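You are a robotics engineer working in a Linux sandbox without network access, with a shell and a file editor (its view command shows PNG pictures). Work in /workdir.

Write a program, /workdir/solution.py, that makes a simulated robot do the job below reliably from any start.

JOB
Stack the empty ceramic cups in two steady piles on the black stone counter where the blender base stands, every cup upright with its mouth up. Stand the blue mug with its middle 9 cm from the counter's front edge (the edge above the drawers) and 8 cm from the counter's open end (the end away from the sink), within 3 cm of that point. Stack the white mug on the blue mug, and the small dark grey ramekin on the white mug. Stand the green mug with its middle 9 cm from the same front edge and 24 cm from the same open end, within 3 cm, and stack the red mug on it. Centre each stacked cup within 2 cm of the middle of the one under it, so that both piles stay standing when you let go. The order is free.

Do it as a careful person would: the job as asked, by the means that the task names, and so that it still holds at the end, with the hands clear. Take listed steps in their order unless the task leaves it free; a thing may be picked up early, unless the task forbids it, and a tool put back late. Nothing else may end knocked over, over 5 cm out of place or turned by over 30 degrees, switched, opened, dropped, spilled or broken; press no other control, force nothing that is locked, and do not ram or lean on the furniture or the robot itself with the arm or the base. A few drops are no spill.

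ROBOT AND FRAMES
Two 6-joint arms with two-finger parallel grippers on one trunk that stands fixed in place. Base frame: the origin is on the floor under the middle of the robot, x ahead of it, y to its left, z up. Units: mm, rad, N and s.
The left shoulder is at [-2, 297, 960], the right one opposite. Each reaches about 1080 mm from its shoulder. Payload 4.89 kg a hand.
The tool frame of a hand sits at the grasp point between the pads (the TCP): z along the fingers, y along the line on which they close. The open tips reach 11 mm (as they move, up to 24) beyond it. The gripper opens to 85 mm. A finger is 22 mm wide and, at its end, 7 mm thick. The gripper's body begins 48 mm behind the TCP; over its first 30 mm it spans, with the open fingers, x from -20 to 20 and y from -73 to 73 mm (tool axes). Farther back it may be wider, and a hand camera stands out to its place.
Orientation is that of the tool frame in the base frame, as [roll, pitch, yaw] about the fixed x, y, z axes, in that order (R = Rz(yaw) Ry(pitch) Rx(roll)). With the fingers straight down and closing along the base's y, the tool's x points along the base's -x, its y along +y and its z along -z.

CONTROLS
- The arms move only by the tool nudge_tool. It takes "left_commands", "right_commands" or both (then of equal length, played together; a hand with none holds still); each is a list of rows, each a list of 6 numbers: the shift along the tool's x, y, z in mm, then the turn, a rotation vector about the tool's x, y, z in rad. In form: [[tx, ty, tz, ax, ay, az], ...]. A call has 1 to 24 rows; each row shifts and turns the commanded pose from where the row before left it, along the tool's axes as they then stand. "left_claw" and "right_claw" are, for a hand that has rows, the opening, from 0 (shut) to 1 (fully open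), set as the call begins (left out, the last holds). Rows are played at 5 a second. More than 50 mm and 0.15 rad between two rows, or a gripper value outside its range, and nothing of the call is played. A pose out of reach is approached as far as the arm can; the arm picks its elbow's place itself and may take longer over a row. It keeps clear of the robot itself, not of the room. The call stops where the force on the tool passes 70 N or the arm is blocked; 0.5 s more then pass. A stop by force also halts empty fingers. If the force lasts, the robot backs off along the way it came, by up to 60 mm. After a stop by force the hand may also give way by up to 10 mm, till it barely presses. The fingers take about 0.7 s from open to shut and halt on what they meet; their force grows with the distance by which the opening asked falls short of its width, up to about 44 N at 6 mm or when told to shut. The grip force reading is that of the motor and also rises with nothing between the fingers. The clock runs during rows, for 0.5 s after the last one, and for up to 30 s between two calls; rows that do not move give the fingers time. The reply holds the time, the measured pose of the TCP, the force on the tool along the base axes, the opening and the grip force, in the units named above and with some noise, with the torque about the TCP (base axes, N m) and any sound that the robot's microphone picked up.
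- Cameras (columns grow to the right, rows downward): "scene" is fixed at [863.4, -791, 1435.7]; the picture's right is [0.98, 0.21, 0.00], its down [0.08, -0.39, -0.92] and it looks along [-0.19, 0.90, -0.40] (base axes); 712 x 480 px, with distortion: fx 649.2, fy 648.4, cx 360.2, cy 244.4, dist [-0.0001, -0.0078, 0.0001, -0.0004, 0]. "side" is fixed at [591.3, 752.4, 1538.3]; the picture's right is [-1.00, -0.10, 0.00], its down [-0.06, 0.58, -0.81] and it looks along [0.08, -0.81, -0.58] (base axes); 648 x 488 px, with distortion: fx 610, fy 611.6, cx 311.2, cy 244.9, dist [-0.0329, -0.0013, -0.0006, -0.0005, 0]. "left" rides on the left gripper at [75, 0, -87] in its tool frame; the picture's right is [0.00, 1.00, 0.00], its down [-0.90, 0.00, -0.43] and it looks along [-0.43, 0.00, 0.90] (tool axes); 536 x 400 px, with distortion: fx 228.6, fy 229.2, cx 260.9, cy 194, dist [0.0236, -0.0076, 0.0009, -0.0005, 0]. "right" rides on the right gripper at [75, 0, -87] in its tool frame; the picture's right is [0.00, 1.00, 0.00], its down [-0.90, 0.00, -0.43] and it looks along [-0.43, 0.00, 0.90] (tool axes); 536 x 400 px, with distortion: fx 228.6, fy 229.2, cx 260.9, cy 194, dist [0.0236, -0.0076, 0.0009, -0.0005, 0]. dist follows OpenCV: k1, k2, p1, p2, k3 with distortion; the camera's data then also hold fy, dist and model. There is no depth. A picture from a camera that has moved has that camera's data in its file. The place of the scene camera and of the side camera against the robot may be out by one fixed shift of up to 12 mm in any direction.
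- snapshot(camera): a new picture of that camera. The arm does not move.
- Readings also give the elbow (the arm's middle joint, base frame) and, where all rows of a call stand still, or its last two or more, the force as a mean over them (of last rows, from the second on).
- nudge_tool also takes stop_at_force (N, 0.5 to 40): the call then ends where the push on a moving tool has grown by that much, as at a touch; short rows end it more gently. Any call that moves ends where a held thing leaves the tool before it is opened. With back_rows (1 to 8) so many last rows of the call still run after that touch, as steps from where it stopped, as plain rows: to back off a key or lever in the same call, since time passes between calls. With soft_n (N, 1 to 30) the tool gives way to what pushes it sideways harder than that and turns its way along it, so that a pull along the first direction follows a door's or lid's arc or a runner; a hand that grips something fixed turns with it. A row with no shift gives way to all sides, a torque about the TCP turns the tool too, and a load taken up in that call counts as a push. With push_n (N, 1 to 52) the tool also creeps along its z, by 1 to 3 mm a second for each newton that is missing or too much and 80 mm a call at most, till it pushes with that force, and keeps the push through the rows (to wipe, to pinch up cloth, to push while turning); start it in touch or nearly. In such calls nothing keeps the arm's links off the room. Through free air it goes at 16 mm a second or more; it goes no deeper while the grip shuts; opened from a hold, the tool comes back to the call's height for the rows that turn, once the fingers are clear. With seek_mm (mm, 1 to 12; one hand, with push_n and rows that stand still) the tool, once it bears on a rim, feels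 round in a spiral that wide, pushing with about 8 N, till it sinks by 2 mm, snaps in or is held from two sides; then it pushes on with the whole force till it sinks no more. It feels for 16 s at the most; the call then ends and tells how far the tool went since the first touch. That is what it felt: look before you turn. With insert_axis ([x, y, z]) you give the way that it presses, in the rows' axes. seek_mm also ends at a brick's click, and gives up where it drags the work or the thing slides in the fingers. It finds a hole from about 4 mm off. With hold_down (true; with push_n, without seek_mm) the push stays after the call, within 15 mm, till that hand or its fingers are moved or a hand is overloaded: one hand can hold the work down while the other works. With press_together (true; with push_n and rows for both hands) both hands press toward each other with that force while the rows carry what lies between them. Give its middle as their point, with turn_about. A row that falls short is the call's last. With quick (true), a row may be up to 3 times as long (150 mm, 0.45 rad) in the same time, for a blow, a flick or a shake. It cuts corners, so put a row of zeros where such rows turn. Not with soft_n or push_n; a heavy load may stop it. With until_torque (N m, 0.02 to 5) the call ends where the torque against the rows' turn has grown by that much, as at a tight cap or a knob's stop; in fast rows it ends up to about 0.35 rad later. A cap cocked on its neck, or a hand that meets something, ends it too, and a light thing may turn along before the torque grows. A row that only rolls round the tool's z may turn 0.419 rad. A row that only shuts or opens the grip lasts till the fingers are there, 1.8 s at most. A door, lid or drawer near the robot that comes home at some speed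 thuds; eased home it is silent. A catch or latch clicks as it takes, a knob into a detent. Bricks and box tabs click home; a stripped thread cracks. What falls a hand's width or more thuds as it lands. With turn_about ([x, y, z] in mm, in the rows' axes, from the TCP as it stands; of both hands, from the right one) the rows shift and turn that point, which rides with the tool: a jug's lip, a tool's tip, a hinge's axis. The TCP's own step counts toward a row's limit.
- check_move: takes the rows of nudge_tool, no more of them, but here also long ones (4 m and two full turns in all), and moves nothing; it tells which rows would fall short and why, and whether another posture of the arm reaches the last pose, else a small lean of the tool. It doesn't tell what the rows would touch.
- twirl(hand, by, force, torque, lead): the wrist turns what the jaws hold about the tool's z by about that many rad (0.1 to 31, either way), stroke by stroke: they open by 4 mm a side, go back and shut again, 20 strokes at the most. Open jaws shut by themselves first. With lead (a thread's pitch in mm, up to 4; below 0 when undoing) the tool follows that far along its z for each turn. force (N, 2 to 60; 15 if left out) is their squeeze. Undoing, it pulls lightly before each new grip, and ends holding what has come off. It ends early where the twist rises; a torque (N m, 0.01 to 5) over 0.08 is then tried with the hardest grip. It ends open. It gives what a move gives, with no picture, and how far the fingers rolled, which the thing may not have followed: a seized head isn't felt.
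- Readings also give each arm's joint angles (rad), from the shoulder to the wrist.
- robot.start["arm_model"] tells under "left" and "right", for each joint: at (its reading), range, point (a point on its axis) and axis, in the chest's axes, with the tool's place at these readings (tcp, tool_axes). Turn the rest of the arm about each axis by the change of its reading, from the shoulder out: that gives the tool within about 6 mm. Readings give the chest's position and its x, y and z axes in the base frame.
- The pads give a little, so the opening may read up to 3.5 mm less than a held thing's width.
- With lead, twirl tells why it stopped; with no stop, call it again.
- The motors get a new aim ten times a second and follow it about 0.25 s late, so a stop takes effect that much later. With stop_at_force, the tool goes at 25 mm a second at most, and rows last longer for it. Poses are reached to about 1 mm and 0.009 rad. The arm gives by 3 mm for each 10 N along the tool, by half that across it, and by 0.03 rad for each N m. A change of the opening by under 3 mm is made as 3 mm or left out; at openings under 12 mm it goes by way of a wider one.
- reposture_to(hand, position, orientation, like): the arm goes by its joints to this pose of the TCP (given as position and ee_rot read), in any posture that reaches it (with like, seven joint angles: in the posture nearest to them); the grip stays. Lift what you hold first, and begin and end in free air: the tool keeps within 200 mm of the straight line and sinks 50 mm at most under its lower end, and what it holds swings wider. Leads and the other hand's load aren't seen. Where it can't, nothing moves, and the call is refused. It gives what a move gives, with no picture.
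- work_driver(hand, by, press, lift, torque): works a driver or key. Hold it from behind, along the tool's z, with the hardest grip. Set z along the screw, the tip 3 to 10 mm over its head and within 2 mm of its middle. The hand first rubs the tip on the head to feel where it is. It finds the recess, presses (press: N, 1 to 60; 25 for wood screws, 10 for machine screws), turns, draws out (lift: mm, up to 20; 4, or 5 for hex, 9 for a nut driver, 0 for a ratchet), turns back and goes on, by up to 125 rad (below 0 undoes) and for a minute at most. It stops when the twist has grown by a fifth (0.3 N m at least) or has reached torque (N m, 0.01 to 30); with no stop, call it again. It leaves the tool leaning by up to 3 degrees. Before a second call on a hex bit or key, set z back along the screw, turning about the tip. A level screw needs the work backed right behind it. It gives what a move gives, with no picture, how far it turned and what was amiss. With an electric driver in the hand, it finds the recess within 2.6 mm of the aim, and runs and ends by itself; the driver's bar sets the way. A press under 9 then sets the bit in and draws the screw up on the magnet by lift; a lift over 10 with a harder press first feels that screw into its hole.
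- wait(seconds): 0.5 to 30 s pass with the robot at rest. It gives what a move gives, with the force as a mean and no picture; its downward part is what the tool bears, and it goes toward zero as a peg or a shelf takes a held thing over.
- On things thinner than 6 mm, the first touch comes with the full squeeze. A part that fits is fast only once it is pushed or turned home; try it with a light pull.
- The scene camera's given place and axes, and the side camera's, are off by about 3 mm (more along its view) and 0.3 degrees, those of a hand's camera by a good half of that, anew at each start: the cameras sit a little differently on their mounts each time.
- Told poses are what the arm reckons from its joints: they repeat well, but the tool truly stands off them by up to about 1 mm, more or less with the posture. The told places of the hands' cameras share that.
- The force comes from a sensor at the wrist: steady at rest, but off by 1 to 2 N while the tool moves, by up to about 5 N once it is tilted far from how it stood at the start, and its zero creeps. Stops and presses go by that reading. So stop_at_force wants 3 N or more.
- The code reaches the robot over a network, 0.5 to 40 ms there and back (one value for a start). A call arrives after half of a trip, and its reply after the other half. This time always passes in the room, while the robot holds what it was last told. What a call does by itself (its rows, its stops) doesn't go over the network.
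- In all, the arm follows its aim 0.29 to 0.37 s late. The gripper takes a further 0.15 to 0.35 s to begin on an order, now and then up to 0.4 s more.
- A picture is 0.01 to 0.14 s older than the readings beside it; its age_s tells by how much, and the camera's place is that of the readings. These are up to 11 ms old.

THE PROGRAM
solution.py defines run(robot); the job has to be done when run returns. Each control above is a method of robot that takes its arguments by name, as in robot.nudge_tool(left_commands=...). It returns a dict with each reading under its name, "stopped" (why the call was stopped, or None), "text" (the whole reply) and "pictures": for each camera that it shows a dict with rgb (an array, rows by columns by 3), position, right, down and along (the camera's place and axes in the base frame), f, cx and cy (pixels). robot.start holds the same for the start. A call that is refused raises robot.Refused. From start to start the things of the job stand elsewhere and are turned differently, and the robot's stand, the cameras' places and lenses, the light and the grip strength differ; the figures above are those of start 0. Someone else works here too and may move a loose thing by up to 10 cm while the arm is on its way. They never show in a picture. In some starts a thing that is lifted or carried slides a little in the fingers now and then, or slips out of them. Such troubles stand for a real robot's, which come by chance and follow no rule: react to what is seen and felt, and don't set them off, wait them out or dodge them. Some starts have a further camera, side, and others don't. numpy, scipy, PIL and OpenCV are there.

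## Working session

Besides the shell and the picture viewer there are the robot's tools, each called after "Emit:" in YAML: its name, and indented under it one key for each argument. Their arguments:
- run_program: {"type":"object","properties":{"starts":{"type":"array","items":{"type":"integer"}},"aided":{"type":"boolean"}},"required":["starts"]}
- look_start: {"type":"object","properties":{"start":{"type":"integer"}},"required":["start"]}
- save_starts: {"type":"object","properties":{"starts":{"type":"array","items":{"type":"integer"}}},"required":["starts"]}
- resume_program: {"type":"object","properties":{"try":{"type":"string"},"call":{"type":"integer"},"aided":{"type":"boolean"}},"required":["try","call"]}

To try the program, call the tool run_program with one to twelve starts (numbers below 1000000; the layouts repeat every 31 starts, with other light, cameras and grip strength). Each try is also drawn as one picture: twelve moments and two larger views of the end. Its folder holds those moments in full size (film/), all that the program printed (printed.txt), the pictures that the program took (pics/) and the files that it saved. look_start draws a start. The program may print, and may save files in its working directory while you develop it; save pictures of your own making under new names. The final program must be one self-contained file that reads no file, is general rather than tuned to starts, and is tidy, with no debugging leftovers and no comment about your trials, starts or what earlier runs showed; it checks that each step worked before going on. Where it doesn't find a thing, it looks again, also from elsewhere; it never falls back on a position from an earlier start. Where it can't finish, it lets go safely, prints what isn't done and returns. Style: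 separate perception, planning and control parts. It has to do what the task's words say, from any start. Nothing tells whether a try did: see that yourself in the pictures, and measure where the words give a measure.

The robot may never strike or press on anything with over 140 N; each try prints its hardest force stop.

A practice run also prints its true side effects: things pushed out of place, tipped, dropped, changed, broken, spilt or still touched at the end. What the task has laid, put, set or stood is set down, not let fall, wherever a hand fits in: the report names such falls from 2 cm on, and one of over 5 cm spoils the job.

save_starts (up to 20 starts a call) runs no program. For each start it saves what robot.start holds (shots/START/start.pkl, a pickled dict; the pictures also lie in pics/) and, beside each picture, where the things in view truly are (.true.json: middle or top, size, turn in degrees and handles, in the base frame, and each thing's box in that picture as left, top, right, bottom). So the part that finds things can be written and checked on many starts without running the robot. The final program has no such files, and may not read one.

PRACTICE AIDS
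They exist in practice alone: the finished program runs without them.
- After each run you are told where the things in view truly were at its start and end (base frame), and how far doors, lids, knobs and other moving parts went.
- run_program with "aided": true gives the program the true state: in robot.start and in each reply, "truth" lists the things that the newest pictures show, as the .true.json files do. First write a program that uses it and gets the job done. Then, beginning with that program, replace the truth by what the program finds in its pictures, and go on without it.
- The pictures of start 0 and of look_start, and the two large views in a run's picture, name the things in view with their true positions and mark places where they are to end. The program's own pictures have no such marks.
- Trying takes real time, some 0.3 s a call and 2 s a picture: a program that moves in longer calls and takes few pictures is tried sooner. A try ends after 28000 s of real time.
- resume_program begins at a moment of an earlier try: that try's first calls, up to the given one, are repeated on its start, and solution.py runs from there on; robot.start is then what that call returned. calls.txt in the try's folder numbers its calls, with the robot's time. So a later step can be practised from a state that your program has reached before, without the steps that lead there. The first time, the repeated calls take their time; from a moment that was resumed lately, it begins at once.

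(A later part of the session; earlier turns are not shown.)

```bash
cd /workdir && cat src/b_see.py
```

```text
# ======================================================================================
# Perception: the counter, the cups and the blender base in the hands' pictures
# ======================================================================================

SURE = 0.22             # evidence that finds a thing where none was expected
GLIMPSE = 0.1           # evidence that is worth a closer look
SHARP_RANGE = 500.0     # up to which a hand's camera shows a cup well

# How far a fit may go from its trial place: sideways, in height, and in lean.
STANDING = (10.0, 1.5, 0.003)
STACKED = (10.0, 3.0, 0.1)
HELD = (10.0, 10.0, 0.2)


def ramp(value, low, high):
    return np.clip((value - low) / (high - low), 0, 1)


def gripper_parts(gap):
    """Convex parts of the gripper, as corner points in the tool frame."""
    half, tip = gap / 2, 24 - 13 * (gap / 85) ** 2
    parts = [[(x, y, z) for x in (-21, 21) for y in (-45, 45) for z in (-47, -80)]]
    for side in (-1, 1):
        pad = [(11.5, half + y, tip - z) for y in (-1.5, 8.5) for z in (0, 40)]
        link = [(14, half - 1.5, tip - 35), (14, half + 14, tip - 35), (14, half - 1.5, tip - 75),
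                (20, half + 12, tip - 41), (20, half + 20, tip - 41), (20, 56 + half * 0.45, -66), (20, 5, -75)]
        parts += [[(s * x, side * y, z) for x, y, z in part for s in (-1, 1)] for part in (pad, link)]
    return [np.array(part, float) for part in parts]


def convex_parts(cup):
    """Points whose hulls enclose a thing's body and then its handle."""
    parts = [np.vstack([cup.foot + (r + rounding) * spokes(cup.axis, 32) + (h + side * rounding / 2) * cup.axis
                        for r, h, rounding in cup.shape.rings for side in (-1, 1)])]
    if cup.handle is not None:
        corners = lattice((38, HANDLE_REACH), (-9, 9), (15, 83))
        parts.append(cup.foot + corners @ [cup.handle, np.cross(cup.axis, cup.handle), cup.axis])
    return parts


class View:
    """A picture from a hand's camera, with the hand's pose and opening when it was taken."""

    def __init__(self, picture, pose, gap):
        self.pose = pose
        self.eye = np.array(picture["position"], float)
        self.axes = unit(np.array([picture[key] for key in ("right", "down", "along")], float))
        self.focal = np.array([picture["f"], picture.get("fy", picture["f"])])
        self.centre = np.array([picture["cx"], picture["cy"]])
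        self.distortion = np.array(picture.get("dist", np.zeros(5)), float)
        self.image = cv2.GaussianBlur(picture["rgb"].astype(np.float32), (0, 0), 0.7)
        self.frame = np.pad(np.ones(np.subtract(self.image.shape[:2], 6), np.uint8), 3)
        self.clear = self.frame.copy()
        for part in gripper_parts(gap):
            self.blank(self.clear, part @ rotation(pose).T + pose[:3])

    def project(self, points):
        local = (points - self.eye) @ self.axes.T
        depth = np.maximum(local[..., 2], 0.3 * np.hypot(local[..., 0], local[..., 1]) + 1e-6)
        x, y = local[..., 0] / depth, local[..., 1] / depth
        k1, k2, p1, p2, k3 = self.distortion
        r2 = np.minimum(x * x + y * y, 2.5)
        radial = 1 + r2 * (k1 + r2 * (k2 + r2 * k3))
        bent = [x * radial + 2 * p1 * x * y + p2 * (r2 + 2 * x * x),
                y * radial + 2 * p2 * x * y + p1 * (r2 + 2 * y * y)]
        return np.stack(bent, axis=-1) * self.focal + self.centre

    def plane_points(self, z, spacing):
        """Points of a level plane that lie about `spacing` pixels apart in the picture."""
        rows, columns = self.clear.shape
        pixels = lattice(np.arange(0, columns, spacing), np.arange(0, rows, spacing))
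        rays = np.c_[(pixels - self.centre) / self.focal, np.ones(len(pixels))] @ self.axes
        rays = rays[rays[:, 2] < -0.1]
        return self.eye + rays * (z - self.eye[2]) / rays[:, 2:]

    def blank(self, mask, points):
        """Take a convex body, with a small margin, out of a mask."""
        hull = cv2.convexHull(np.round(self.project(points)).astype(np.int32))
        cv2.fillConvexPoly(mask, hull, 0)
        cv2.polylines(mask, [hull], True, 0, 5)

    def unhidden(self, cup, others):
        """Mask of the pixels in which no other thing is in front of the cup."""
        mask = self.frame.copy()
        distance = np.linalg.norm(cup.rim - self.eye)
        for other in others:
            if np.linalg.norm(other.rim - self.eye) < distance:
                for part in convex_parts(other):
                    self.blank(mask, part)
        return mask

    def sees(self, mask, points):
        """Which points fall in the mask and are not hidden by the gripper."""
        pixels = self.project(points)
        before_gripper = (points - self.pose[:3]) @ rotation(self.pose)[:, 0] > 22
        return (self.nearest(mask, pixels) > 0) & (before_gripper | (self.nearest(self.clear, pixels) > 0))

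    @staticmethod
    def nearest(layer, pixels):
        columns = np.clip(np.round(pixels[..., 0]).astype(int), 0, layer.shape[1] - 1)
        rows = np.clip(np.round(pixels[..., 1]).astype(int), 0, layer.shape[0] - 1)
        return layer[rows, columns]

    def colours(self, pixels):
        return cv2.remap(self.image, pixels.astype(np.float32), None, cv2.INTER_LINEAR, borderMode=cv2.BORDER_REPLICATE)

    def image_normals(self, points, normals):
        """For points of an outline: pixels, outward directions in the picture, and pixels per mm outward."""
        pixels = self.project(points)
        tangent = unit(self.project(points + unit(np.cross(normals, points - self.eye))) - pixels)
        direction = np.stack([tangent[..., 1], -tangent[..., 0]], axis=-1)
        scale = np.sum(direction * (self.project(points + normals) - pixels), axis=-1)
        return pixels, direction * np.sign(scale)[..., None], np.maximum(np.abs(scale), 1e-3)

    @cached_property
    def edge_field(self):
        """Edge direction at each pixel as a doubled-angle vector, near unit length at a clear edge."""
        dx, dy = (cv2.Scharr(self.image, -1, *order, scale=1 / 32) for order in ((1, 0), (0, 1)))
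        noise = 0.6 + 0.025 * cv2.GaussianBlur(self.image.max(axis=2), (0, 0), 2)
        energy = np.mean(dx * dx + dy * dy, axis=2) + noise ** 2
        doubled = np.dstack([np.mean(dx * dx - dy * dy, axis=2), np.mean(2 * dx * dy, axis=2)])
        return cv2.GaussianBlur(doubled / energy[..., None], (0, 0), 1.2)

    def edge_alignment(self, pixels, directions):
        """How well the picture's edges run square to the directions, from -1 to 1."""
        x, y = directions[..., 0], directions[..., 1]
        return np.sum(np.stack([x * x - y * y, 2 * x * y], axis=-1) * self.nearest(self.edge_field, pixels), axis=-1)

    @cached_property
    def warmth(self):
        """High on wood and low on the stone, its specks included."""
        red, green, _ = np.moveaxis(self.image, 2, 0)
        return cv2.medianBlur(np.log(np.maximum(2 * red - green, 0) + 8), 5)

    @cached_property
    def tints(self):
        """For each thing, how well each pixel's colour suits it, from 0 to 1. The stone sets the white balance."""
        logs = np.log(self.image + 6)
        light = logs.mean(axis=2)
        stone, middling = np.percentile(light[self.clear > 0], [25, 50])
        hue = logs - light[..., None]
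        hue -= 0.7 * np.median(hue[(self.clear > 0) & (light <= middling)], axis=0)
        red, green, blue = np.moveaxis(cv2.GaussianBlur(hue, (0, 0), 0.8), 2, 0)
        plain = 1 - ramp(np.ptp([red, green, blue], axis=0), 0.25, 0.45)
        light -= stone
        return {"red": ramp(red - green - 0.8 * np.abs(green - blue), 0.25, 0.55),
                "green": ramp(green - np.maximum(red, blue), 0.08, 0.22),
                "blue": ramp(np.minimum(blue - red, 2.5 * (blue - green)), 0.15, 0.4),
                "white": plain * ramp(light, 0.5, 1.0),
                "ramekin": 1 - ramp(light, 0.9, 1.4),
                "blender": 1 - ramp(light, 0.6, 1.1)}


def corner_contrast(views, trials, margin):
    """For each trial (x, y, direction of the front edge): how clearly both edges part dark stone from wood."""
    corners = np.c_[trials[:, :2], np.full(len(trials), COUNTER_Z)][:, None]
    along, inward = level(trials[:, 2:]), level(trials[:, 2:] + np.pi / 2)
    run = np.linspace(20, 360, 18)[:, None]
    edges = []
    for way, normal in ((along, inward), (inward, along)):
        total, count = 0.0, 2.0
        for view in views:
            inside, outside = (view.project(corners + run * way + side * margin * normal) for side in (1, -1))
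            seen = view.nearest(view.clear, inside) & view.nearest(view.clear, outside)
            step = view.nearest(view.warmth, outside) - view.nearest(view.warmth, inside)
            total, count = total + np.sum(seen * np.tanh(1.5 * step), axis=1), count + seen.sum(axis=1)
        edges.append(total / count)
    return np.sqrt(np.prod(np.maximum(edges, 0), axis=0))


def find_counter(views, near=None):
    """The counter's corner between its front edge and its open end, or None."""
    if near is None:
        trials = lattice(np.arange(100, 700, 24), np.arange(-400, 400, 24), np.radians(np.arange(-130, 40, 6)))
        best = trials[np.argmax(corner_contrast(views, trials, 24))]
    else:
        best = np.r_[near.corner[:2], bearing(near.along)]
    for margin in (18, 9, 4):
        trials = best + lattice(*[np.arange(-6, 7)] * 3) * margin * [1 / 3, 1 / 3, 1 / 900]
        contrast = corner_contrast(views, trials, margin)
        best = trials[contrast > contrast.max() - 0.02].mean(axis=0)
    if corner_contrast(views, best[None], 16)[0] < 0.4:
        return None
    return Counter(np.r_[best[:2], COUNTER_Z], level(best[2]))


def outline(shape, feet, axes, eye, count):
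    """Points on the edges that a round thing shows to an eye, for many places of it at once.

    Returns the points, the surface normals there, whether each is on the outline at all, and whether on the mouth."""
    height = np.sum((eye - feet) * axes, axis=1, keepdims=True)
    offset = eye - feet - height * axes
    distance = np.linalg.norm(offset, axis=1, keepdims=True) + 1e-6
    angle = (np.arange(count) + 0.5) * 2 * np.pi / count * np.ones_like(height)
    pieces = []
    for (r, h, rounding), outward, end in ((shape.rings[0], 1, -1), (shape.rings[-1], 1, 1), (shape.mouth, -1, 0)):
        out, up = distance * np.cos(angle) - r, (height - h) * np.ones_like(angle)
        scale = outward * np.sign(up) / np.hypot(out, up)
        normal_out, normal_up = up * scale, -out * scale
        valid = normal_up * end > 0 if end else up > 6
        pieces.append((angle, r + rounding * normal_out, h + rounding * normal_up, normal_out, normal_up, valid))
    for (r0, h0, rounding0), (r1, h1, rounding1) in zip(shape.rings, shape.rings[1:]):
        r0, r1 = r0 + rounding0, r1 + rounding1
        normal_out, normal_up = unit(np.array([h1 - h0, r0 - r1]))
        cosine = (r0 + normal_up / normal_out * (h0 - height)) / distance
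        share = np.linspace(0.1, 0.9, max(2, int(count * (h1 - h0) / shape.radius / 8))) * np.ones_like(height)
        for side in (-1, 1):
            pieces.append(np.broadcast_arrays(side * np.arccos(np.clip(cosine, -1, 1)), r0 + share * (r1 - r0),
                                              h0 + share * (h1 - h0), normal_out, normal_up, np.abs(cosine) < 1))
    angle, r, h, normal_out, normal_up, valid = (np.hstack(column)[..., None] for column in zip(*pieces))
    inner = np.arange(angle.shape[1]) // count == 2
    first, axes = (offset / distance)[:, None], axes[:, None]
    radial = np.cos(angle) * first + np.sin(angle) * np.cross(axes, first)
    return feet[:, None] + r * radial + h * axes, normal_out * radial + normal_up * axes, valid[..., 0], inner


def share_in_view(view, cup, others):
    points, _, valid, _ = outline(cup.shape, cup.foot[None], cup.axis[None], view.eye, 48)
    return view.sees(view.unhidden(cup, others), points[valid]).sum() / max(1, valid.sum())


def glaze_share(view, mask, name, feet, axes):
    """For each place of a thing: how much of its outer wall, as far as that is seen, has its colour."""
    shape, radial = SHAPES[name], spokes(axes, 16)
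    total, count = 0.07, 0.1
    for height in np.array([0.25, 0.5, 0.8]) * shape.height:
        points = feet[:, None] + shape.rings[-1][0] * radial + height * axes[:, None]
        facing = np.sum(unit(view.eye - points) * radial, axis=2)
        weight = np.maximum(facing - 0.1, 0) * view.sees(mask, points)
        total = total + np.sum(weight * view.nearest(view.tints[name], view.project(points)), axis=1)
        count = count + weight.sum(axis=1)
    return total / count


def edge_share(view, mask, name, feet, axes):
    """For each place of a thing: how well its outline follows the picture's edges, give or take two pixels."""
    points, normals, valid, _ = outline(SHAPES[name], feet, axes, view.eye, 24)
    pixels, directions, _ = view.image_normals(points, normals)
    seen = valid & view.sees(mask, points)
    return np.sum(seen * view.edge_alignment(pixels, directions), axis=1) / (valid.sum(axis=1) + 1)


def edge_offsets(view, pixels, directions, reach, inner, hue):
    """How far outward from each pixel the likeliest edge lies, and how clear it is (0 to 1).

    From the lip into the mouth (`inner`), the glaze's hue has to fade."""
    steps = np.arange(-reach - 1, reach + 1.01, 0.5)
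    line = pixels[:, None] + steps[:, None] * directions[:, None]
    sideways = directions[:, None, ::-1] * [1, -1]
    profile = np.mean([view.colours(line + shift * sideways) for shift in (-2, -1, 0, 1, 2)], axis=0)
    slope = np.linalg.norm(profile[:, 2:] - profile[:, :-2], axis=2)
    clarity = slope / (slope + 1.5 + 0.06 * profile[:, 1:-1].max(axis=2))
    glaze = np.log(profile + 6) @ hue
    clarity[inner[:, None] & (glaze[:, 2:] > glaze[:, :-2])] = 0
    before, at, after = slope[:, :-2], slope[:, 1:-1], slope[:, 2:]
    merit = ((at >= before) & (at > after)) * clarity[:, 1:-1] ** 2 * np.exp(-0.5 * (steps[2:-2] / reach) ** 2)
    best = np.arange(len(pixels)), merit.argmax(axis=1)
    fine = 0.25 * (after[best] - before[best]) / np.maximum(2 * at[best] - before[best] - after[best], 1e-6)
    return steps[2:-2][best[1]] + np.clip(fine, -0.25, 0.25), clarity[:, 1:-1][best] * (merit[best] > 0)


@dataclass
class Fit:
    """A thing as fitted to one picture."""
    cup: Cup
    on_edges: float = 0.0       # share of its visible outline that lies on an edge
    in_view: float = 0.0        # share of its outline that is visible
    glaze: float = 0.0          # share of its visible surface that has the right colour

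    @property
    def evidence(self):
        return max(0.0, self.on_edges - 0.25) * self.in_view * ramp(self.glaze, 0.1, 0.8)

    @property
    def confirms(self):
        """Whether it is good enough for a thing that was expected there. A clear outline makes up for odd light."""
        needed = (0.58 if self.cup.shape is MUG else 0.48) + 0.3 * max(0.0, 0.6 - self.glaze)
        return self.on_edges > needed and self.in_view > 0.2


def refine(view, mask, cup, slack):
    """Fit a thing's outline to the picture's edges, by robust least squares."""
    start, hue = cup, HUES.get(cup.name, (1, 1, 1))
    stiffness = 1 / np.array(slack)[[0, 0, 1, 2, 2, 2]] ** 2
    for reach in (5, 4, 3, 2.5, 2, 2, 2):
        (points,), (normals,), (valid,), inner = outline(cup.shape, cup.foot[None], cup.axis[None], view.eye, 90)
        pixels, directions, scale = view.image_normals(points, normals)
        seen = valid & view.sees(mask, points)
        if seen.sum() < 25:
            return Fit(cup)
        points, normals, pixels, directions, scale = (a[seen] for a in (points, normals, pixels, directions, scale))
        offsets, clarity = edge_offsets(view, pixels, directions, reach, inner[seen], hue)
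        jacobian = np.c_[normals, np.cross(points - cup.foot, normals)] * scale[:, None]
        drift = np.r_[cup.foot - start.foot, np.cross(start.axis, cup.axis)]
        step = np.zeros(6)
        for width in (reach, reach / 2, reach / 4):
            weight = clarity ** 2 / (1 + ((offsets - jacobian @ step) / width) ** 2) ** 2
            step = np.linalg.solve(jacobian.T @ (weight[:, None] * jacobian) + np.diag(stiffness),
                                   jacobian.T @ (weight * offsets) - stiffness * drift)
        cup = cup.stood(cup.foot + step[:3], unit(cup.axis + np.cross(step[3:], cup.axis)))
    aligned = ramp(view.edge_alignment(pixels, directions), 0.1, 0.4)
    on_edge = (np.abs(offsets - jacobian @ step) < 1.2) * ramp(clarity, 0.2, 0.4) * aligned
    glaze = glaze_share(view, mask, cup.name, cup.foot[None], cup.axis[None])[0]
    return Fit(cup, on_edge.mean(), seen.sum() / valid.sum(), glaze)


def best_fit(view, others, like, feet, axes, slack, tries=6):
    """Of many trial places of a thing, refine the likeliest few, and then places close round the best."""
    def fitted(foot, axis):
        trial = like.stood(foot, unit(axis))
        return refine(view, view.unhidden(trial, others), trial, slack)

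    best, mask = Fit(like), view.unhidden(like, others)
    if not len(feet):
        return best
    merit = (0.1 + glaze_share(view, mask, like.name, feet, axes)) * edge_share(view, mask, like.name, feet, axes)
    ends = view.project(np.stack([feet, feet + like.shape.height * axes], axis=1))
    for _ in range(tries):
        i = np.argmax(merit)
        best = max(best, fitted(feet[i], axes[i]), key=lambda fit: fit.evidence)
        merit[np.abs(ends - ends[i]).max(axis=(1, 2)) < 4] = -1
    for nudge in np.random.default_rng(0).normal(size=(tries, 5)) * 0.15 * np.array(slack)[[0, 0, 1, 2, 2]]:
        axis = best.cup.axis + np.r_[nudge[3:], 0]
        best = max(best, fitted(best.cup.rim + nudge[:3] - like.shape.height * axis, axis), key=lambda fit: fit.evidence)
    return best


def fit_anywhere(view, world, name, near=None):
    """Fit a thing that stands on the counter, anywhere in the picture or within a hand's breadth of a point."""
    shape, others = SHAPES[name], world.others(name)
    feet = view.plane_points(COUNTER_Z + shape.height, spacing=3) - UP * shape.height
    along, depth, _ = world.counter.local(feet).T
    possible = (along > 0) & (along < 700) & (depth > 0) & (depth < 600)
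    if near is not None:
        possible &= apart(feet, near) < 140
    for other in others:
        if other.foot[2] < COUNTER_Z + 10:
            possible &= apart(feet, other.foot) > shape.radius + other.shape.radius - 15
    like = Cup(name, view.eye - UP * shape.height if near is None else near)
    axes = np.tile(UP, (len(feet), 1))
    possible &= glaze_share(view, view.unhidden(like, others), name, feet, axes) > 0.35
    return best_fit(view, others, like, feet[possible], axes[possible], STANDING)


def fit_in_place(view, others, cup):
    """Fit a thing that is about where it is expected, and leans as expected."""
    span = np.arange(-10, 11, 2)
    feet = cup.foot + lattice(span, span, [0])
    slack = STANDING if cup.foot[2] < COUNTER_Z + 10 else STACKED[:2] + STANDING[2:]
    return best_fit(view, others, cup, feet, np.tile(cup.axis, (len(feet), 1)), slack, tries=3)


def fit_stacked(view, others, cup):
    """Fit a cup that stands on another, where it may have come to lean."""
    span, leans = np.arange(-6, 7, 3), np.arange(-7, 8) * 0.05
    trials = lattice(span, span, [0], leans, leans, [1])
    return best_fit(view, others, cup, cup.foot + trials[:, :3], unit(trials[:, 3:]), STACKED, tries=10)


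def fit_held(view, others, held):
    """Fit the cup in the fingers, in which it may have slid down or swung. `held` is in the tool frame."""
    trials = lattice(np.arange(-4, 19, 2.5), (-3, 0, 3), np.arange(-3, 4) * 0.05, np.arange(-7, 8) * 0.045)
    cup, tool = from_tool(held, view.pose), rotation(view.pose)
    ahead = np.cross(tool[:, 1], cup.axis)
    turns = Rotation.from_rotvec(trials[:, 2:] @ [ahead, tool[:, 1]])
    feet = view.pose[:3] + turns.apply(cup.foot - view.pose[:3] + trials[:, :2] @ [-cup.axis, ahead])
    slid = best_fit(view, others, cup, feet, turns.apply(cup.axis), HELD, tries=15)
    stayed = refine(view, view.frame, cup, HELD)
    return slid if slid.evidence > 1.08 * stayed.evidence else stayed


def handle_votes(view, others, cup, directions):
    """For each direction of a mug's handle, how far the picture speaks for it (above 0) or against it.

    The polished stone mirrors the mug's colour, so the handle's two edges have to show as well."""
    offsets, tangents = (line[:, :1] * directions[:, None] + line[:, 1:] * cup.axis
                         for line in (HANDLE, np.gradient(HANDLE, axis=0)))
    points = cup.foot + offsets
    across = unit(np.cross(tangents, points - view.eye))
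    edges = np.mean([view.edge_alignment(*view.image_normals(points + 6 * way, way)[:2])
                     for way in (across, -across)], axis=0)
    beside = view.unhidden(cup, others)
    for body in [cup] + (others if cup.name == "white" else []):
        view.blank(beside, convex_parts(body)[0])
    tint = view.nearest(cv2.dilate(view.tints[cup.name], np.ones((3, 3))), view.project(points))
    return np.sum(view.sees(beside, points) * (tint * (1 + ramp(edges, 0.0, 0.3)) - 1), axis=1)


def with_handle_seen(view, others, cup):
    """The mug with those directions of its handle left that the picture allows."""
    if cup.shape is not MUG:
        return cup
    any_way = spokes(cup.axis, 48)
    known, fresh = np.split(handle_votes(view, others, cup, np.vstack([cup.handles, any_way])), [len(cup.handles)])
    directions, votes = (cup.handles, known) if known.max() > fresh.max() - 4 else (any_way, fresh)
    return replace(cup, handles=directions[votes > votes.max() - 2.5])


def follow_up(view, world, name, wanted):
    """Bring one known thing up to date with a picture: it is still there, has been moved, or is gone.

    Its place is measured anew where it is the one `wanted`. Returns whether the picture shows it."""
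    cup, others = world.cups[name], world.others(name)
    exposure = share_in_view(view, cup, others) * (np.linalg.norm(cup.rim - view.eye) < SHARP_RANGE)
    if exposure < 0.2:
        return False
    stacked = cup.foot[2] > COUNTER_Z + 10
    fit = fit_stacked(view, others, cup) if stacked and wanted else fit_in_place(view, others, cup)
    if not fit.confirms:
        moved = fit_anywhere(view, world, name, near=cup.foot * [1, 1, 0] + UP * COUNTER_Z)
        if moved.evidence < max(SURE, 2 * fit.evidence):
            if exposure > 0.75 and fit.evidence < 0.15 and cup.shape is not BLENDER:
                world.lose(name)
            return False
        world.cups[name] = with_handle_seen(view, others, moved.cup)
    elif fit.evidence > SURE:
        seen = with_handle_seen(view, others, fit.cup)
        world.cups[name] = seen if wanted or apart(seen.foot, cup.foot) > 7 else replace(cup, handles=seen.handles)
    return True


def discover(view, world):
    """Add those of the missing things that a picture shows well.

    The ramekin comes last, since the dark inside of the blender base or of a mug can pass for it."""
    for name in world.missing:
        if name == "ramekin" and len(world.missing) > 1:
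            continue
        fits = [fit_anywhere(view, world, name)]
        if STACKED_ON.get(name) in world.cups:
            fits.append(fit_stacked(view, world.others(name), Cup(name, world.cups[STACKED_ON[name]].rim)))
        fit = max(fits, key=lambda fit: fit.evidence)
        if fit.evidence > SURE and np.linalg.norm(fit.cup.rim - view.eye) < SHARP_RANGE + 100:
            world.cups[name] = with_handle_seen(view, world.others(name), fit.cup)
        elif fit.evidence > GLIMPSE:
            world.leads[name] = fit.cup.foot
```

```bash
cd /workdir && cat src/c_plan.py src/d_control.py
```

```text
# ======================================================================================
# Planning: what to move next, and the grasps, viewpoints and paths for it
# ======================================================================================

TIP_REACH = 22.0            # of nearly shut finger tips beyond the TCP
FINGER_HALF_WIDTH = 11.0
APPROACH_GAP = 50.0         # between the fingers while they go over a rim
HOVER = 75.0                # from a pinch up to the pose from which the hand looks at the cup
CARRY_HEIGHT = 22.0         # of a carried cup over what is under it
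LEAST_GAP = 5.0             # to anything that is not to be touched
BEST_TILT = 0.33            # of the hand, for its camera to see a held cup's foot and the rim under it
STRAIGHT = np.radians(4.5)  # a cup that leans more is set down again,
UPRIGHT = np.radians(10)    # though not over and over as long as it leans less than this

CAMERA = np.array([75.0, 0.0, -87.0])           # in the tool frame
SIGHT = unit(np.array([-0.25, 0.0, 0.97]))      # a line of sight that passes well above the fingers in the picture

# Spheres (x, y, z, radius) in the tool frame.
FINGER_SPHERES = np.array([(0, side * y, z, r) for side in (-1, 1) for y, z, r in ((30, 8, 13), (36, -18, 19))], float)
HAND_SPHERES = np.array([(0, -46, -62, 28), (0, 46, -62, 28), (0, 0, -82, 36), (0, 0, -120, 46), (0, 0, -165, 42),
                         (0, 0, -210, 44), (0, 0, -258, 58), (81, 0, -99, 24), (-46, 0, -110, 26)], float)


class ArmModel:
    """Closed-form posture of one arm, with its link lengths taken from the robot's own description."""

    def __init__(self, start, side):
        model = start["arm_model"][side]
        axes = np.array(start["chest axes"])
        base, shoulder, _, elbow, wrist1, wrist2, wrist3, tcp = \
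            np.array(model["point"] + [model["tcp"]]) @ axes + start["chest position"]
        normal = np.array(model["axis"][1]) @ axes
        self.base = base
        self.shoulder_offset, self.forearm_offset, self.wrist_offset = (np.array([shoulder, elbow, wrist2]) - base) @ normal
        self.upper_arm = np.linalg.norm(np.cross(elbow - shoulder, normal))
        self.forearm = np.linalg.norm(wrist1 - elbow)
        self.wrist_link = abs((wrist3 - wrist2) @ (np.array(model["axis"][5]) @ axes))
        self.tool_length = abs((tcp - wrist2) @ (np.array(model["axis"][6]) @ axes))
        self.twist_limit = model["range"][6][1]

    def azimuth(self, points):
        reach = points - self.base
        return bearing(reach) - np.arcsin(np.clip(self.wrist_offset / apart(points, self.base), -1, 1))

    def unwound(self, poses):
        """The same poses with the heading counted the way the wrist has to turn."""
        poses = np.array(poses, float)
        azimuth = self.azimuth(poses[..., :3] - self.tool_length * rotation(poses)[..., 2])
        poses[..., 3] = azimuth + wrap(poses[..., 3] - azimuth)
        return poses

    def posture(self, poses, turns):
        """For each pose: the reach left to spare (negative when out of reach) and spheres round the links."""
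        tool = turns[:, :, 2]
        wrist3 = poses[:, :3] - self.tool_length * tool
        azimuth = self.azimuth(wrist3)
        ahead, normal = level(azimuth), level(azimuth + np.pi / 2)
        wrist2 = wrist3 - self.wrist_link * unit(np.cross(tool, normal))
        wrist1 = wrist2 + (self.forearm_offset - self.wrist_offset) * normal
        out, up = np.sum((wrist1 - self.base) * ahead, axis=1), wrist1[:, 2] - self.base[2]
        span = np.hypot(out, up)
        cosine = (self.upper_arm ** 2 + span ** 2 - self.forearm ** 2) / (2 * self.upper_arm * span)
        rise = np.arctan2(up, out) + np.arccos(np.clip(cosine, -1, 1))
        elbow = (self.base + self.forearm_offset * normal
                 + self.upper_arm * (ahead * np.cos(rise)[:, None] + UP * np.sin(rise)[:, None]))
        spare = np.minimum(self.upper_arm + self.forearm - 6 - span, span - 230)
        spare = np.where(np.abs(poses[:, 3] - azimuth) < self.twist_limit - 0.25, spare, -100)
        outward = unit(wrist1 - wrist2)
        links = [((wrist2 + wrist3) / 2, 44), (wrist2 + 16 * unit(wrist2 - wrist3), 58), (wrist2 + 62 * outward, 44),
                 (wrist1 + 16 * outward, 58), (elbow, 70),
                 (elbow + (self.shoulder_offset - self.forearm_offset) * normal, 75)]
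        links += [(wrist1 + share * (elbow - wrist1), 46) for share in (0.15, 0.3, 0.45, 0.6, 0.8)]
        return spare, np.stack([centre for centre, _ in links], axis=1), np.array([r for _, r in links], float)


def cup_discs(cup):
    """Upright discs (x, y, z, radius, half height) that together enclose a cup."""
    shape = cup.shape
    if shape is BLENDER:
        return [(*(cup.foot + UP * (low + high) / 2), radius, (high - low) / 2) for radius, low, high in BLENDER_DISCS]
    middle = (cup.foot + cup.rim) / 2
    sine, cosine = np.sin(cup.lean), abs(np.cos(cup.lean))
    body = (*middle, shape.radius + shape.height / 2 * sine, shape.height / 2 * cosine + shape.radius * sine)
    handles = cup.handles if len(cup.handles) < 6 else cup.handles[::2]
    return [body] + [(*(middle + 3 * cup.axis + reach * handle), 11, 35)
                     for handle in handles for reach in (50, HANDLE_REACH - 10)]


class Obstacles:
    """Everything that the arm has to keep clear of, as upright prisms in the counter's frame."""

    def __init__(self, world, without=(), open_cup=None):
        self.counter = world.counter
        discs = [d for cup in world.cups.values() if cup.name not in without and cup.name != open_cup
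                 for d in cup_discs(cup)]
        if open_cup:
            discs += cup_discs(world.cups[open_cup])[1:]
        self.prisms = [(np.mean(box, axis=1), np.ptp(box, axis=1) / 2, 0.0) for box in FURNITURE]
        self.prisms += [(self.counter.local(np.array(d[:3])), np.array([0, 0, d[4]]), d[3]) for d in discs]

    def distance(self, points, radius=0.0, half_height=0.0, above_counter=False):
        """Distance to the nearest obstacle from points, or from upright discs round them."""
        local = self.counter.local(points)
        nearest = np.full(local.shape[:-1], np.inf)
        for centre, half, rounding in self.prisms[int(above_counter):]:
            gap = np.abs(local - centre) - half
            side = np.hypot(np.maximum(gap[..., 0], 0), np.maximum(gap[..., 1], 0))
            side += np.minimum(np.maximum(gap[..., 0], gap[..., 1]), 0) - rounding - radius
            top = gap[..., 2] - half_height
            outside = np.hypot(np.maximum(side, 0), np.maximum(top, 0))
            nearest = np.minimum(nearest, outside + np.minimum(np.maximum(side, top), 0))
        return nearest

    def clearance(self, arm, poses):
        """For each pose the least gap round the arm and the hand, negative where it is out of reach."""
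        turns = rotation(poses)
        spare, links, radii = arm.posture(poses, turns)
        spheres = np.vstack([FINGER_SPHERES, HAND_SPHERES])
        hand = poses[:, None, :3] + np.einsum("nij,kj->nki", turns, spheres[:, :3])
        gaps = self.distance(np.concatenate([links, hand], axis=1)) - np.r_[radii, spheres[:, 3]]
        return np.where(spare >= 0, gaps.min(axis=1), spare - 100)

    def load_clearance(self, poses, held, like):
        """The least gap round a held cup at poses that differ from `like` in place and heading only."""
        discs = np.array(cup_discs(from_tool(held, like)))
        turns = Rotation.from_euler("z", poses[:, 3:4] - like[3]).as_matrix()
        centres = poses[:, None, :3] + np.einsum("nij,kj->nki", turns, discs[:, :3] - like[:3])
        return self.distance(centres, discs[:, 3], discs[:, 4], above_counter=True).min(axis=1), centres[:, 0]


def crowding(gap, wanted=40.0):
    """A cost that grows as a gap falls short of the one wanted."""
    return np.maximum(0, 1 - gap / wanted) ** 2


def handle_cost(handle, wanted):
    """Handles in a pile should point about the same way."""
    if handle is None or wanted is None:
        return 0.0
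    return 1.5 * np.maximum(0, np.abs(wrap(handle - wanted)) - 0.4) ** 2


def column_clearance(obstacles, arm, poses):
    """The least gap on the way straight up from each pose."""
    return np.min([obstacles.clearance(arm, raised(poses, by)) for by in (0, HOVER / 2, HOVER)], axis=0)


@dataclass(frozen=True)
class Pinch:
    """A way to take a cup by its wall, one finger inside and one outside."""
    side: str           # which arm
    heading: float
    tilt: float
    flank: int          # to which side of the fingers the cup's middle lies

    def pose(self, cup):
        sine, cosine = np.sin(self.tilt), np.cos(self.tilt)
        depth = cup.shape.pinch_depth - TIP_REACH * cosine - FINGER_HALF_WIDTH * sine
        front = TIP_REACH * sine + FINGER_HALF_WIDTH * cosine
        back = depth * sine / cosine + FINGER_HALF_WIDTH / cosine
        inner = np.sqrt(cup.shape.mouth[0] ** 2 - ((front + back) / 2) ** 2)
        offset = (UP * depth + level(self.heading) * (front - back) / 2
                  + self.flank * level(self.heading + np.pi / 2) * (cup.shape.radius + inner) / 2)
        upright = np.r_[cup.rim - offset, self.heading, self.tilt, 0.0]
        if cup.lean < 0.02:
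            return upright
        turn = swing(UP, cup.axis)
        return make_pose(cup.rim - turn @ offset, turn @ rotation(upright))


@dataclass
class Move:
    """A cup and where it is to go: on another cup, or on a point of the counter."""
    name: str
    onto: str = None
    spot: np.ndarray = None

    def seat(self, world):
        return self.spot if self.onto is None else world.cups[self.onto].rim

    def wanted_handle(self, world):
        """The bearing of the handle of the other mug in its pile, which the wrist then need not turn far for."""
        partner = self.onto or next((upper for upper, lower in STACKED_ON.items() if lower == self.name), None)
        handle = world.cups[partner].handle if partner in world.cups else None
        return None if handle is None else bearing(handle)


def goal_move(world, name):
    return Move(name, spot=world.counter.point(*SPOTS[name])) if name in SPOTS else Move(name, onto=STACKED_ON[name])


def in_place(world, name, most_lean):
    """Whether a cup, and all that is under it, stands as the job asks, with room to spare."""
    if name not in world.cups or (name in STACKED_ON and not in_place(world, STACKED_ON[name], UPRIGHT)):
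        return False
    cup, seat = world.cups[name], goal_move(world, name).seat(world)
    return apart(cup.foot, seat) < (18 if name in SPOTS else 12) and abs(cup.foot[2] - seat[2]) < 15 and cup.lean < most_lean


def free_spot(world, name, near):
    """An open spot on the counter, clear of the piles' places, at which a cup can wait."""
    spots = world.counter.point(*lattice(np.arange(70, 481, 15), np.arange(80, 321, 15)).T)
    gap = Obstacles(world, without=[name]).distance(spots + UP * 46, HANDLE_REACH, 46, above_counter=True)
    for spot in SPOTS.values():
        gap = np.minimum(gap, apart(spots, world.counter.point(*spot)) - 2 * HANDLE_REACH + 30)
    return spots[np.argmin(crowding(gap, 50.0) + apart(spots, near) / 800)]


def move_aside(world, name):
    """The move that clears a cup away, or the topmost of those that stand on it."""
    while world.on_top_of(name):
        name = world.on_top_of(name)
    return Move(name, spot=free_spot(world, name, world.cups[name].foot))


def useful_moves(world, most_lean):
    """Moves that bring the job on, best first. `most_lean` gives for each cup the lean that it may keep."""
    open_cups = [name for name in ORDER if name in world.cups and not in_place(world, name, most_lean[name])]
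    due = [name for name in open_cups if name in SPOTS or STACKED_ON[name] in world.cups.keys() - set(open_cups)]
    for name in due:
        move = goal_move(world, name)
        in_the_way = [other for other in open_cups if other != name
                      and np.linalg.norm(world.cups[other].foot - move.seat(world)) < 110]
        if world.on_top_of(name):
            yield move_aside(world, name)
        else:
            yield move_aside(world, in_the_way[0]) if in_the_way else move
    for name in due:
        for other in sorted(open_cups, key=lambda other: apart(world.cups[other].foot, world.cups[name].foot))[:3]:
            move = move_aside(world, other)
            if apart(move.spot, world.cups[move.name].foot) > 40:
                yield move


def plan_pinches(world, arms, move):
    """Ways to pinch a cup from which it can be set down where it is to go, best first."""
    cup = world.cups[move.name]
    at_pick, at_place = Obstacles(world, open_cup=cup.name), Obstacles(world, without=[cup.name])
    placed, wanted_handle = cup.stood(move.seat(world)), move.wanted_handle(world)
    found = []
    for side, tilt, flank in product(arms, np.radians([12, 20, 28, 35, 42]), (-1, 1)):
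        arm = arms[side]
        pinches = [Pinch(side, heading, tilt, flank) for heading in np.radians(np.arange(0, 360, 10))]
        picks, places = (arm.unwound([pinch.pose(at) for pinch in pinches]) for at in (cup, placed))
        pick_gap, place_gap = column_clearance(at_pick, arm, picks), column_clearance(at_place, arm, places)
        turn = places[None, :, 3] - picks[:, None, 3]
        onward = 0.15 * np.abs(turn) + np.where(place_gap > LEAST_GAP, 3 * crowding(place_gap), np.inf)
        if cup.handle is not None:
            handle = bearing(cup.handle) + turn
            tip = placed.foot + 49 * UP + (HANDLE_REACH - 10) * level(handle)
            handle_gap = at_place.distance(tip, 11, 35, above_counter=True)
            onward += np.where(handle_gap > LEAST_GAP, 3 * crowding(handle_gap), np.inf)
            onward += handle_cost(handle, wanted_handle)
        twist = np.abs(picks[:, 3] - arm.azimuth(picks[:, :3]))
        cost = onward.min(axis=1) + 6 * crowding(pick_gap) + 8 * (tilt - BEST_TILT) ** 2 + 0.15 * twist
        found += [(c, pinch) for c, pinch, gap in zip(cost, pinches, pick_gap) if gap > LEAST_GAP and np.isfinite(c)]
    return [pinch for _, pinch in sorted(found, key=lambda way: way[0])]


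def plan_looks(world, arms, aim, distance, earlier_eyes):
    """Poses from which a hand's camera sees a point, from another side than before: (arm, pose), best first."""
    trials = lattice(distance * np.array([0.8, 1.0, 1.2]), np.radians(np.arange(0, 360, 15)), np.radians([0, 15, 30]))
    poses = np.c_[np.zeros((len(trials), 3)), trials[:, 1:], np.zeros(len(trials))]
    sights = rotation(poses) @ SIGHT
    poses[:, :3] = aim - sights * trials[:, :1] - rotation(poses) @ CAMERA
    screens = Obstacles(world, without=[cup.name for cup in world.cups.values() if apart(cup.foot, aim) < 100])
    line = aim - sights[:, None] * trials[:, :1, None] * np.linspace(0.15, 0.9, 12)[:, None]
    cost = 6 * crowding(screens.distance(line, above_counter=True).min(axis=1), 50.0) + trials[:, 0] / distance
    cost += 4 * (trials[:, 2] - BEST_TILT) ** 2
    for eye in earlier_eyes:
        cost += 3 * np.exp(-(np.linalg.norm(sights - unit(aim - eye), axis=1) / 0.45) ** 2)
    over_unseen = poses[:, 2] > COUNTER_Z + 60 + max([SHAPES[name].height for name in world.missing], default=0)
    found = []
    for side, arm in arms.items():
        reached = arm.unwound(poses)
        gap = Obstacles(world).clearance(arm, reached)
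        total = cost + 4 * crowding(gap, 70.0) + 0.3 * np.abs(reached[:, 3] - arm.azimuth(reached[:, :3]))
        total += 0.5 * (np.sign(reached[:, 1]) != np.sign(arm.base[1]))
        found += [(total[i], side, reached[i]) for i in np.flatnonzero(over_unseen & (gap > 25))]
    return [(side, pose) for _, side, pose in sorted(found, key=lambda way: way[0])]


def where_to_search(world, lost, views, aims):
    """The point to look at next: where a lost thing may be, else the part of the counter that was shown least."""
    def tries(spot):
        return sum(apart(spot, aim) < 40 for aim in aims)

    def showings(spot):
        return sum(share_in_view(view, Cup("ramekin", spot), world.others(None)) > 0.8
                   and np.linalg.norm(view.eye - spot) < SHARP_RANGE for view in views)

    for name in lost:
        if name in world.leads and tries(world.leads[name]) < 2:
            return np.r_[world.leads[name][:2], COUNTER_Z + SHAPES[name].height / 2]
    spots = [spot for spot in world.counter.point(*lattice((400, 70, 230), (300, 490, 120)).T)
             if all(apart(cup.foot, spot) > 2 * cup.shape.radius - 40 for cup in world.cups.values())]
    return min(spots, key=lambda spot: showings(spot) + tries(spot)) + UP * 40


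def upright_pose(pose, held, foot, turn=0.0):
    """The pose, turned from the given one about the vertical, that holds the cup upright with its foot at a point."""
    tool = Rotation.from_euler("z", turn).as_matrix() @ swing(from_tool(held, pose).axis, UP) @ rotation(pose)
    return make_pose(foot - tool @ held.foot, tool)


def plan_set_down(world, arm, pose, held, move):
    """The pose in which the held cup stands where it is to go, or None."""
    obstacles = Obstacles(world)
    poses = arm.unwound([upright_pose(pose, held, move.seat(world), turn) for turn in np.radians(np.arange(0, 360, 5))])
    load_gap, _ = obstacles.load_clearance(raised(poses, CARRY_HEIGHT), held, poses[0])
    gap = np.minimum(column_clearance(obstacles, arm, poses), load_gap)
    cost = 0.15 * np.abs(poses[:, 3] - pose[3]) + 4 * crowding(gap)
    if held.handle is not None:
        cost += handle_cost(bearing(rotation(poses) @ held.handle), move.wanted_handle(world))
    cost[gap < LEAST_GAP] = np.inf
    return poses[np.argmin(cost)] if np.isfinite(cost.min()) else None


def travel(poses):
    """Lengths of the steps between poses, with turns counted as the way that the wrist makes."""
    steps = np.diff(poses, axis=0)
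    return np.hypot(np.linalg.norm(steps[:, :3], axis=1), 200 * np.linalg.norm(steps[:, 3:], axis=1))


def resample(poses, at):
    marks = np.r_[0, np.cumsum(travel(poses) + 1e-9)]
    return np.stack([np.interp(at * marks[-1], marks, column) for column in poses.T], axis=1)


class PathPlanner:
    """Cheapest way between two poses: short, clear of things, and with a load low and over the counter."""

    STEP = 30.0

    def __init__(self, obstacles, arm, start, goal, held=None):
        self.obstacles, self.arm, self.start, self.goal, self.held = obstacles, arm, start, goal, held
        gaps, _ = self.gaps(np.array([start, goal]))
        self.least = min(LEAST_GAP, gaps.min() - 2)

    def gaps(self, poses):
        gap = self.obstacles.clearance(self.arm, poses)
        if self.held is None:
            return gap, 0.0
        load_gap, middle = self.obstacles.load_clearance(poses, self.held, self.goal)
        local = self.obstacles.counter.local(middle)
        height = local[:, 2] - COUNTER_Z - self.held.shape.height / 2
        over_edge = crowding(local[:, :2].min(axis=1), 70.0)
        return np.minimum(gap, load_gap), np.maximum(0, height - CARRY_HEIGHT) / 30 + 20 * over_edge

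    def price(self, poses):
        gap, risk = self.gaps(poses)
        return np.where(gap >= self.least, 1 + 25 * crowding(gap) + risk, np.inf)

    def line_cost(self, a, b):
        ends = np.array([a, b])
        length = travel(ends)[0]
        return self.price(resample(ends, np.linspace(0, 1, int(length / 8) + 2))).mean() * (length + 1e-6)

    def search(self):
        """Dijkstra on a lattice of places, over which the orientation blends from the start's to the goal's."""
        ends = np.array([self.start, self.goal])
        low, high = ends[:, :3].min(axis=0) - [180, 180, 0], ends[:, :3].max(axis=0) + [181, 181, 181]
        places = np.stack(np.meshgrid(*map(np.arange, low, high, [self.STEP] * 3), indexing="ij"), axis=-1)
        index = np.arange(places[..., 0].size).reshape(places.shape[:3])
        places = places.reshape(-1, 3)
        from_start, from_goal = np.linalg.norm(places - ends[:, None, :3], axis=2)
        share = (from_start / (from_start + from_goal + 1e-9))[:, None]
        poses = np.vstack([np.c_[places, (1 - share) * self.start[3:] + share * self.goal[3:]], ends])
        first, last = len(places), len(places) + 1
        pairs = [np.c_[np.full(12, end), np.argsort(distance)[:12]] for end, distance in ((first, from_start), (last, from_goal))]
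        padded = np.pad(index, 1, constant_values=-1)
        for offset in list(np.ndindex(3, 3, 3))[:13]:
            neighbour = padded[tuple(slice(o, o + n) for o, n in zip(offset, index.shape))]
            pairs.append(np.c_[index[neighbour >= 0], neighbour[neighbour >= 0]])
        a, b = np.vstack(pairs).T
        price = self.price(poses)
        weight = (price[a] + price[b]) / 2 * (np.linalg.norm(poses[a, :3] - poses[b, :3], axis=1) + 1e-3)
        free = np.isfinite(weight)
        graph = sparse.coo_matrix((weight[free], (a[free], b[free])), shape=(len(poses),) * 2)
        cost, previous = dijkstra(graph.tocsr(), directed=False, indices=last, return_predecessors=True)
        if not np.isfinite(cost[first]):
            return None
        chain = [first]
        while chain[-1] != last:
            chain.append(previous[chain[-1]])
        return poses[chain]

    def plan(self):
        """The poses to go through, or None."""
        ends = np.array([self.start, self.goal])
        if self.line_cost(*ends) < 1.5 * travel(ends)[0] + 30:
            return ends
        chain = self.search()
        if chain is None:
            return ends if np.isfinite(self.line_cost(*ends)) else None
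        best = [(0.0, [0])]
        for j in range(1, len(chain)):
            options = [(cost + self.line_cost(chain[i], chain[j]) + 15, way + [j]) for i, (cost, way) in enumerate(best)]
            best.append(min(options))
        return chain[best[-1][1]] if np.isfinite(best[-1][0]) else None


# ======================================================================================
# Control: moving, feeling and looking with one hand
# ======================================================================================

FULL_OPENING = 85.0
WALL_OPENING = (2.5, 16.0)      # what the opening reads with a cup's wall between the fingers
MAX_ROWS = 24
FAST, CARRYING, CAREFUL, CREEPING = 32.0, 14.0, 5.0, 1.2        # mm a row


class Setback(Exception):
    """A step did not work out."""


class Hand:
    def __init__(self, robot, side):
        self.robot, self.side = robot, side
        self.arm = ArmModel(robot.start, side)
        self.reply = robot.start
        self.held = None        # the cup in the fingers, in the tool frame

    def reading(self, name):
        return np.array(self.reply[f"{self.side}_{name}"], float)

    @property
    def pose(self):
        turn = Rotation.from_euler("xyz", self.reading("ee_rot")).as_matrix()
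        return self.arm.unwound(make_pose(self.reading("position"), turn))

    @property
    def pinching(self):
        return WALL_OPENING[0] < self.reading("opening") < WALL_OPENING[1]

    @property
    def load(self):
        return from_tool(self.held, self.pose)

    def view(self):
        picture = self.robot.snapshot(camera=self.side)["pictures"][self.side]
        return View(picture, self.pose, float(self.reading("opening")))

    def play(self, poses, gap=None, **options):
        """Go through the poses, one a row. Returns why the robot stopped early, or None."""
        poses = np.vstack([self.pose, poses])
        turns = rotation(poses)
        shifts = np.einsum("nji,nj->ni", turns[:-1], np.diff(poses[:, :3], axis=0))
        twists = Rotation.from_matrix(np.einsum("nji,njk->nik", turns[:-1], turns[1:])).as_rotvec()
        options[f"{self.side}_commands"] = np.c_[shifts, twists].tolist()
        if gap is not None:
            options[f"{self.side}_claw"] = gap / FULL_OPENING
        try:
            self.reply = self.robot.nudge_tool(**options)
        except self.robot.Refused as refusal:
            raise Setback(f"the {self.side} arm refused a move: {refusal}") from refusal
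        return self.reply["stopped"]

    def glide(self, path, step, gap=None, **options):
        """Follow a path, easing in and out, and come to rest. Returns why it stopped early, or None."""
        path = np.vstack([self.pose, path])
        rows = int(travel(path).sum() / step * 1.25) + 1
        pace = np.minimum(np.minimum(np.arange(rows) + 1, rows - np.arange(rows)), max(1, rows / 6))
        poses = resample(path, np.r_[np.cumsum(pace) / pace.sum(), 1, 1])
        for part in np.array_split(poses, (len(poses) - 1) // MAX_ROWS + 1):
            stopped = self.play(part, gap, **options)
            if stopped:
                return stopped
        return None

    def follow(self, path, step, gap=None):
        """Follow a path on which nothing is to be met."""
        stopped = self.glide(path, step, gap)
        if stopped:
            raise Setback(f"the {self.side} arm was stopped: {stopped}")

    def feel_towards(self, pose, step, force):
        """Go towards a pose as far as the first touch. Returns whether there was one."""
        return bool(self.glide([pose], step, stop_at_force=force))

    def set_gap(self, gap):
        """Open or shut the fingers and give them time."""
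        self.play([self.pose] * 5, gap)
```

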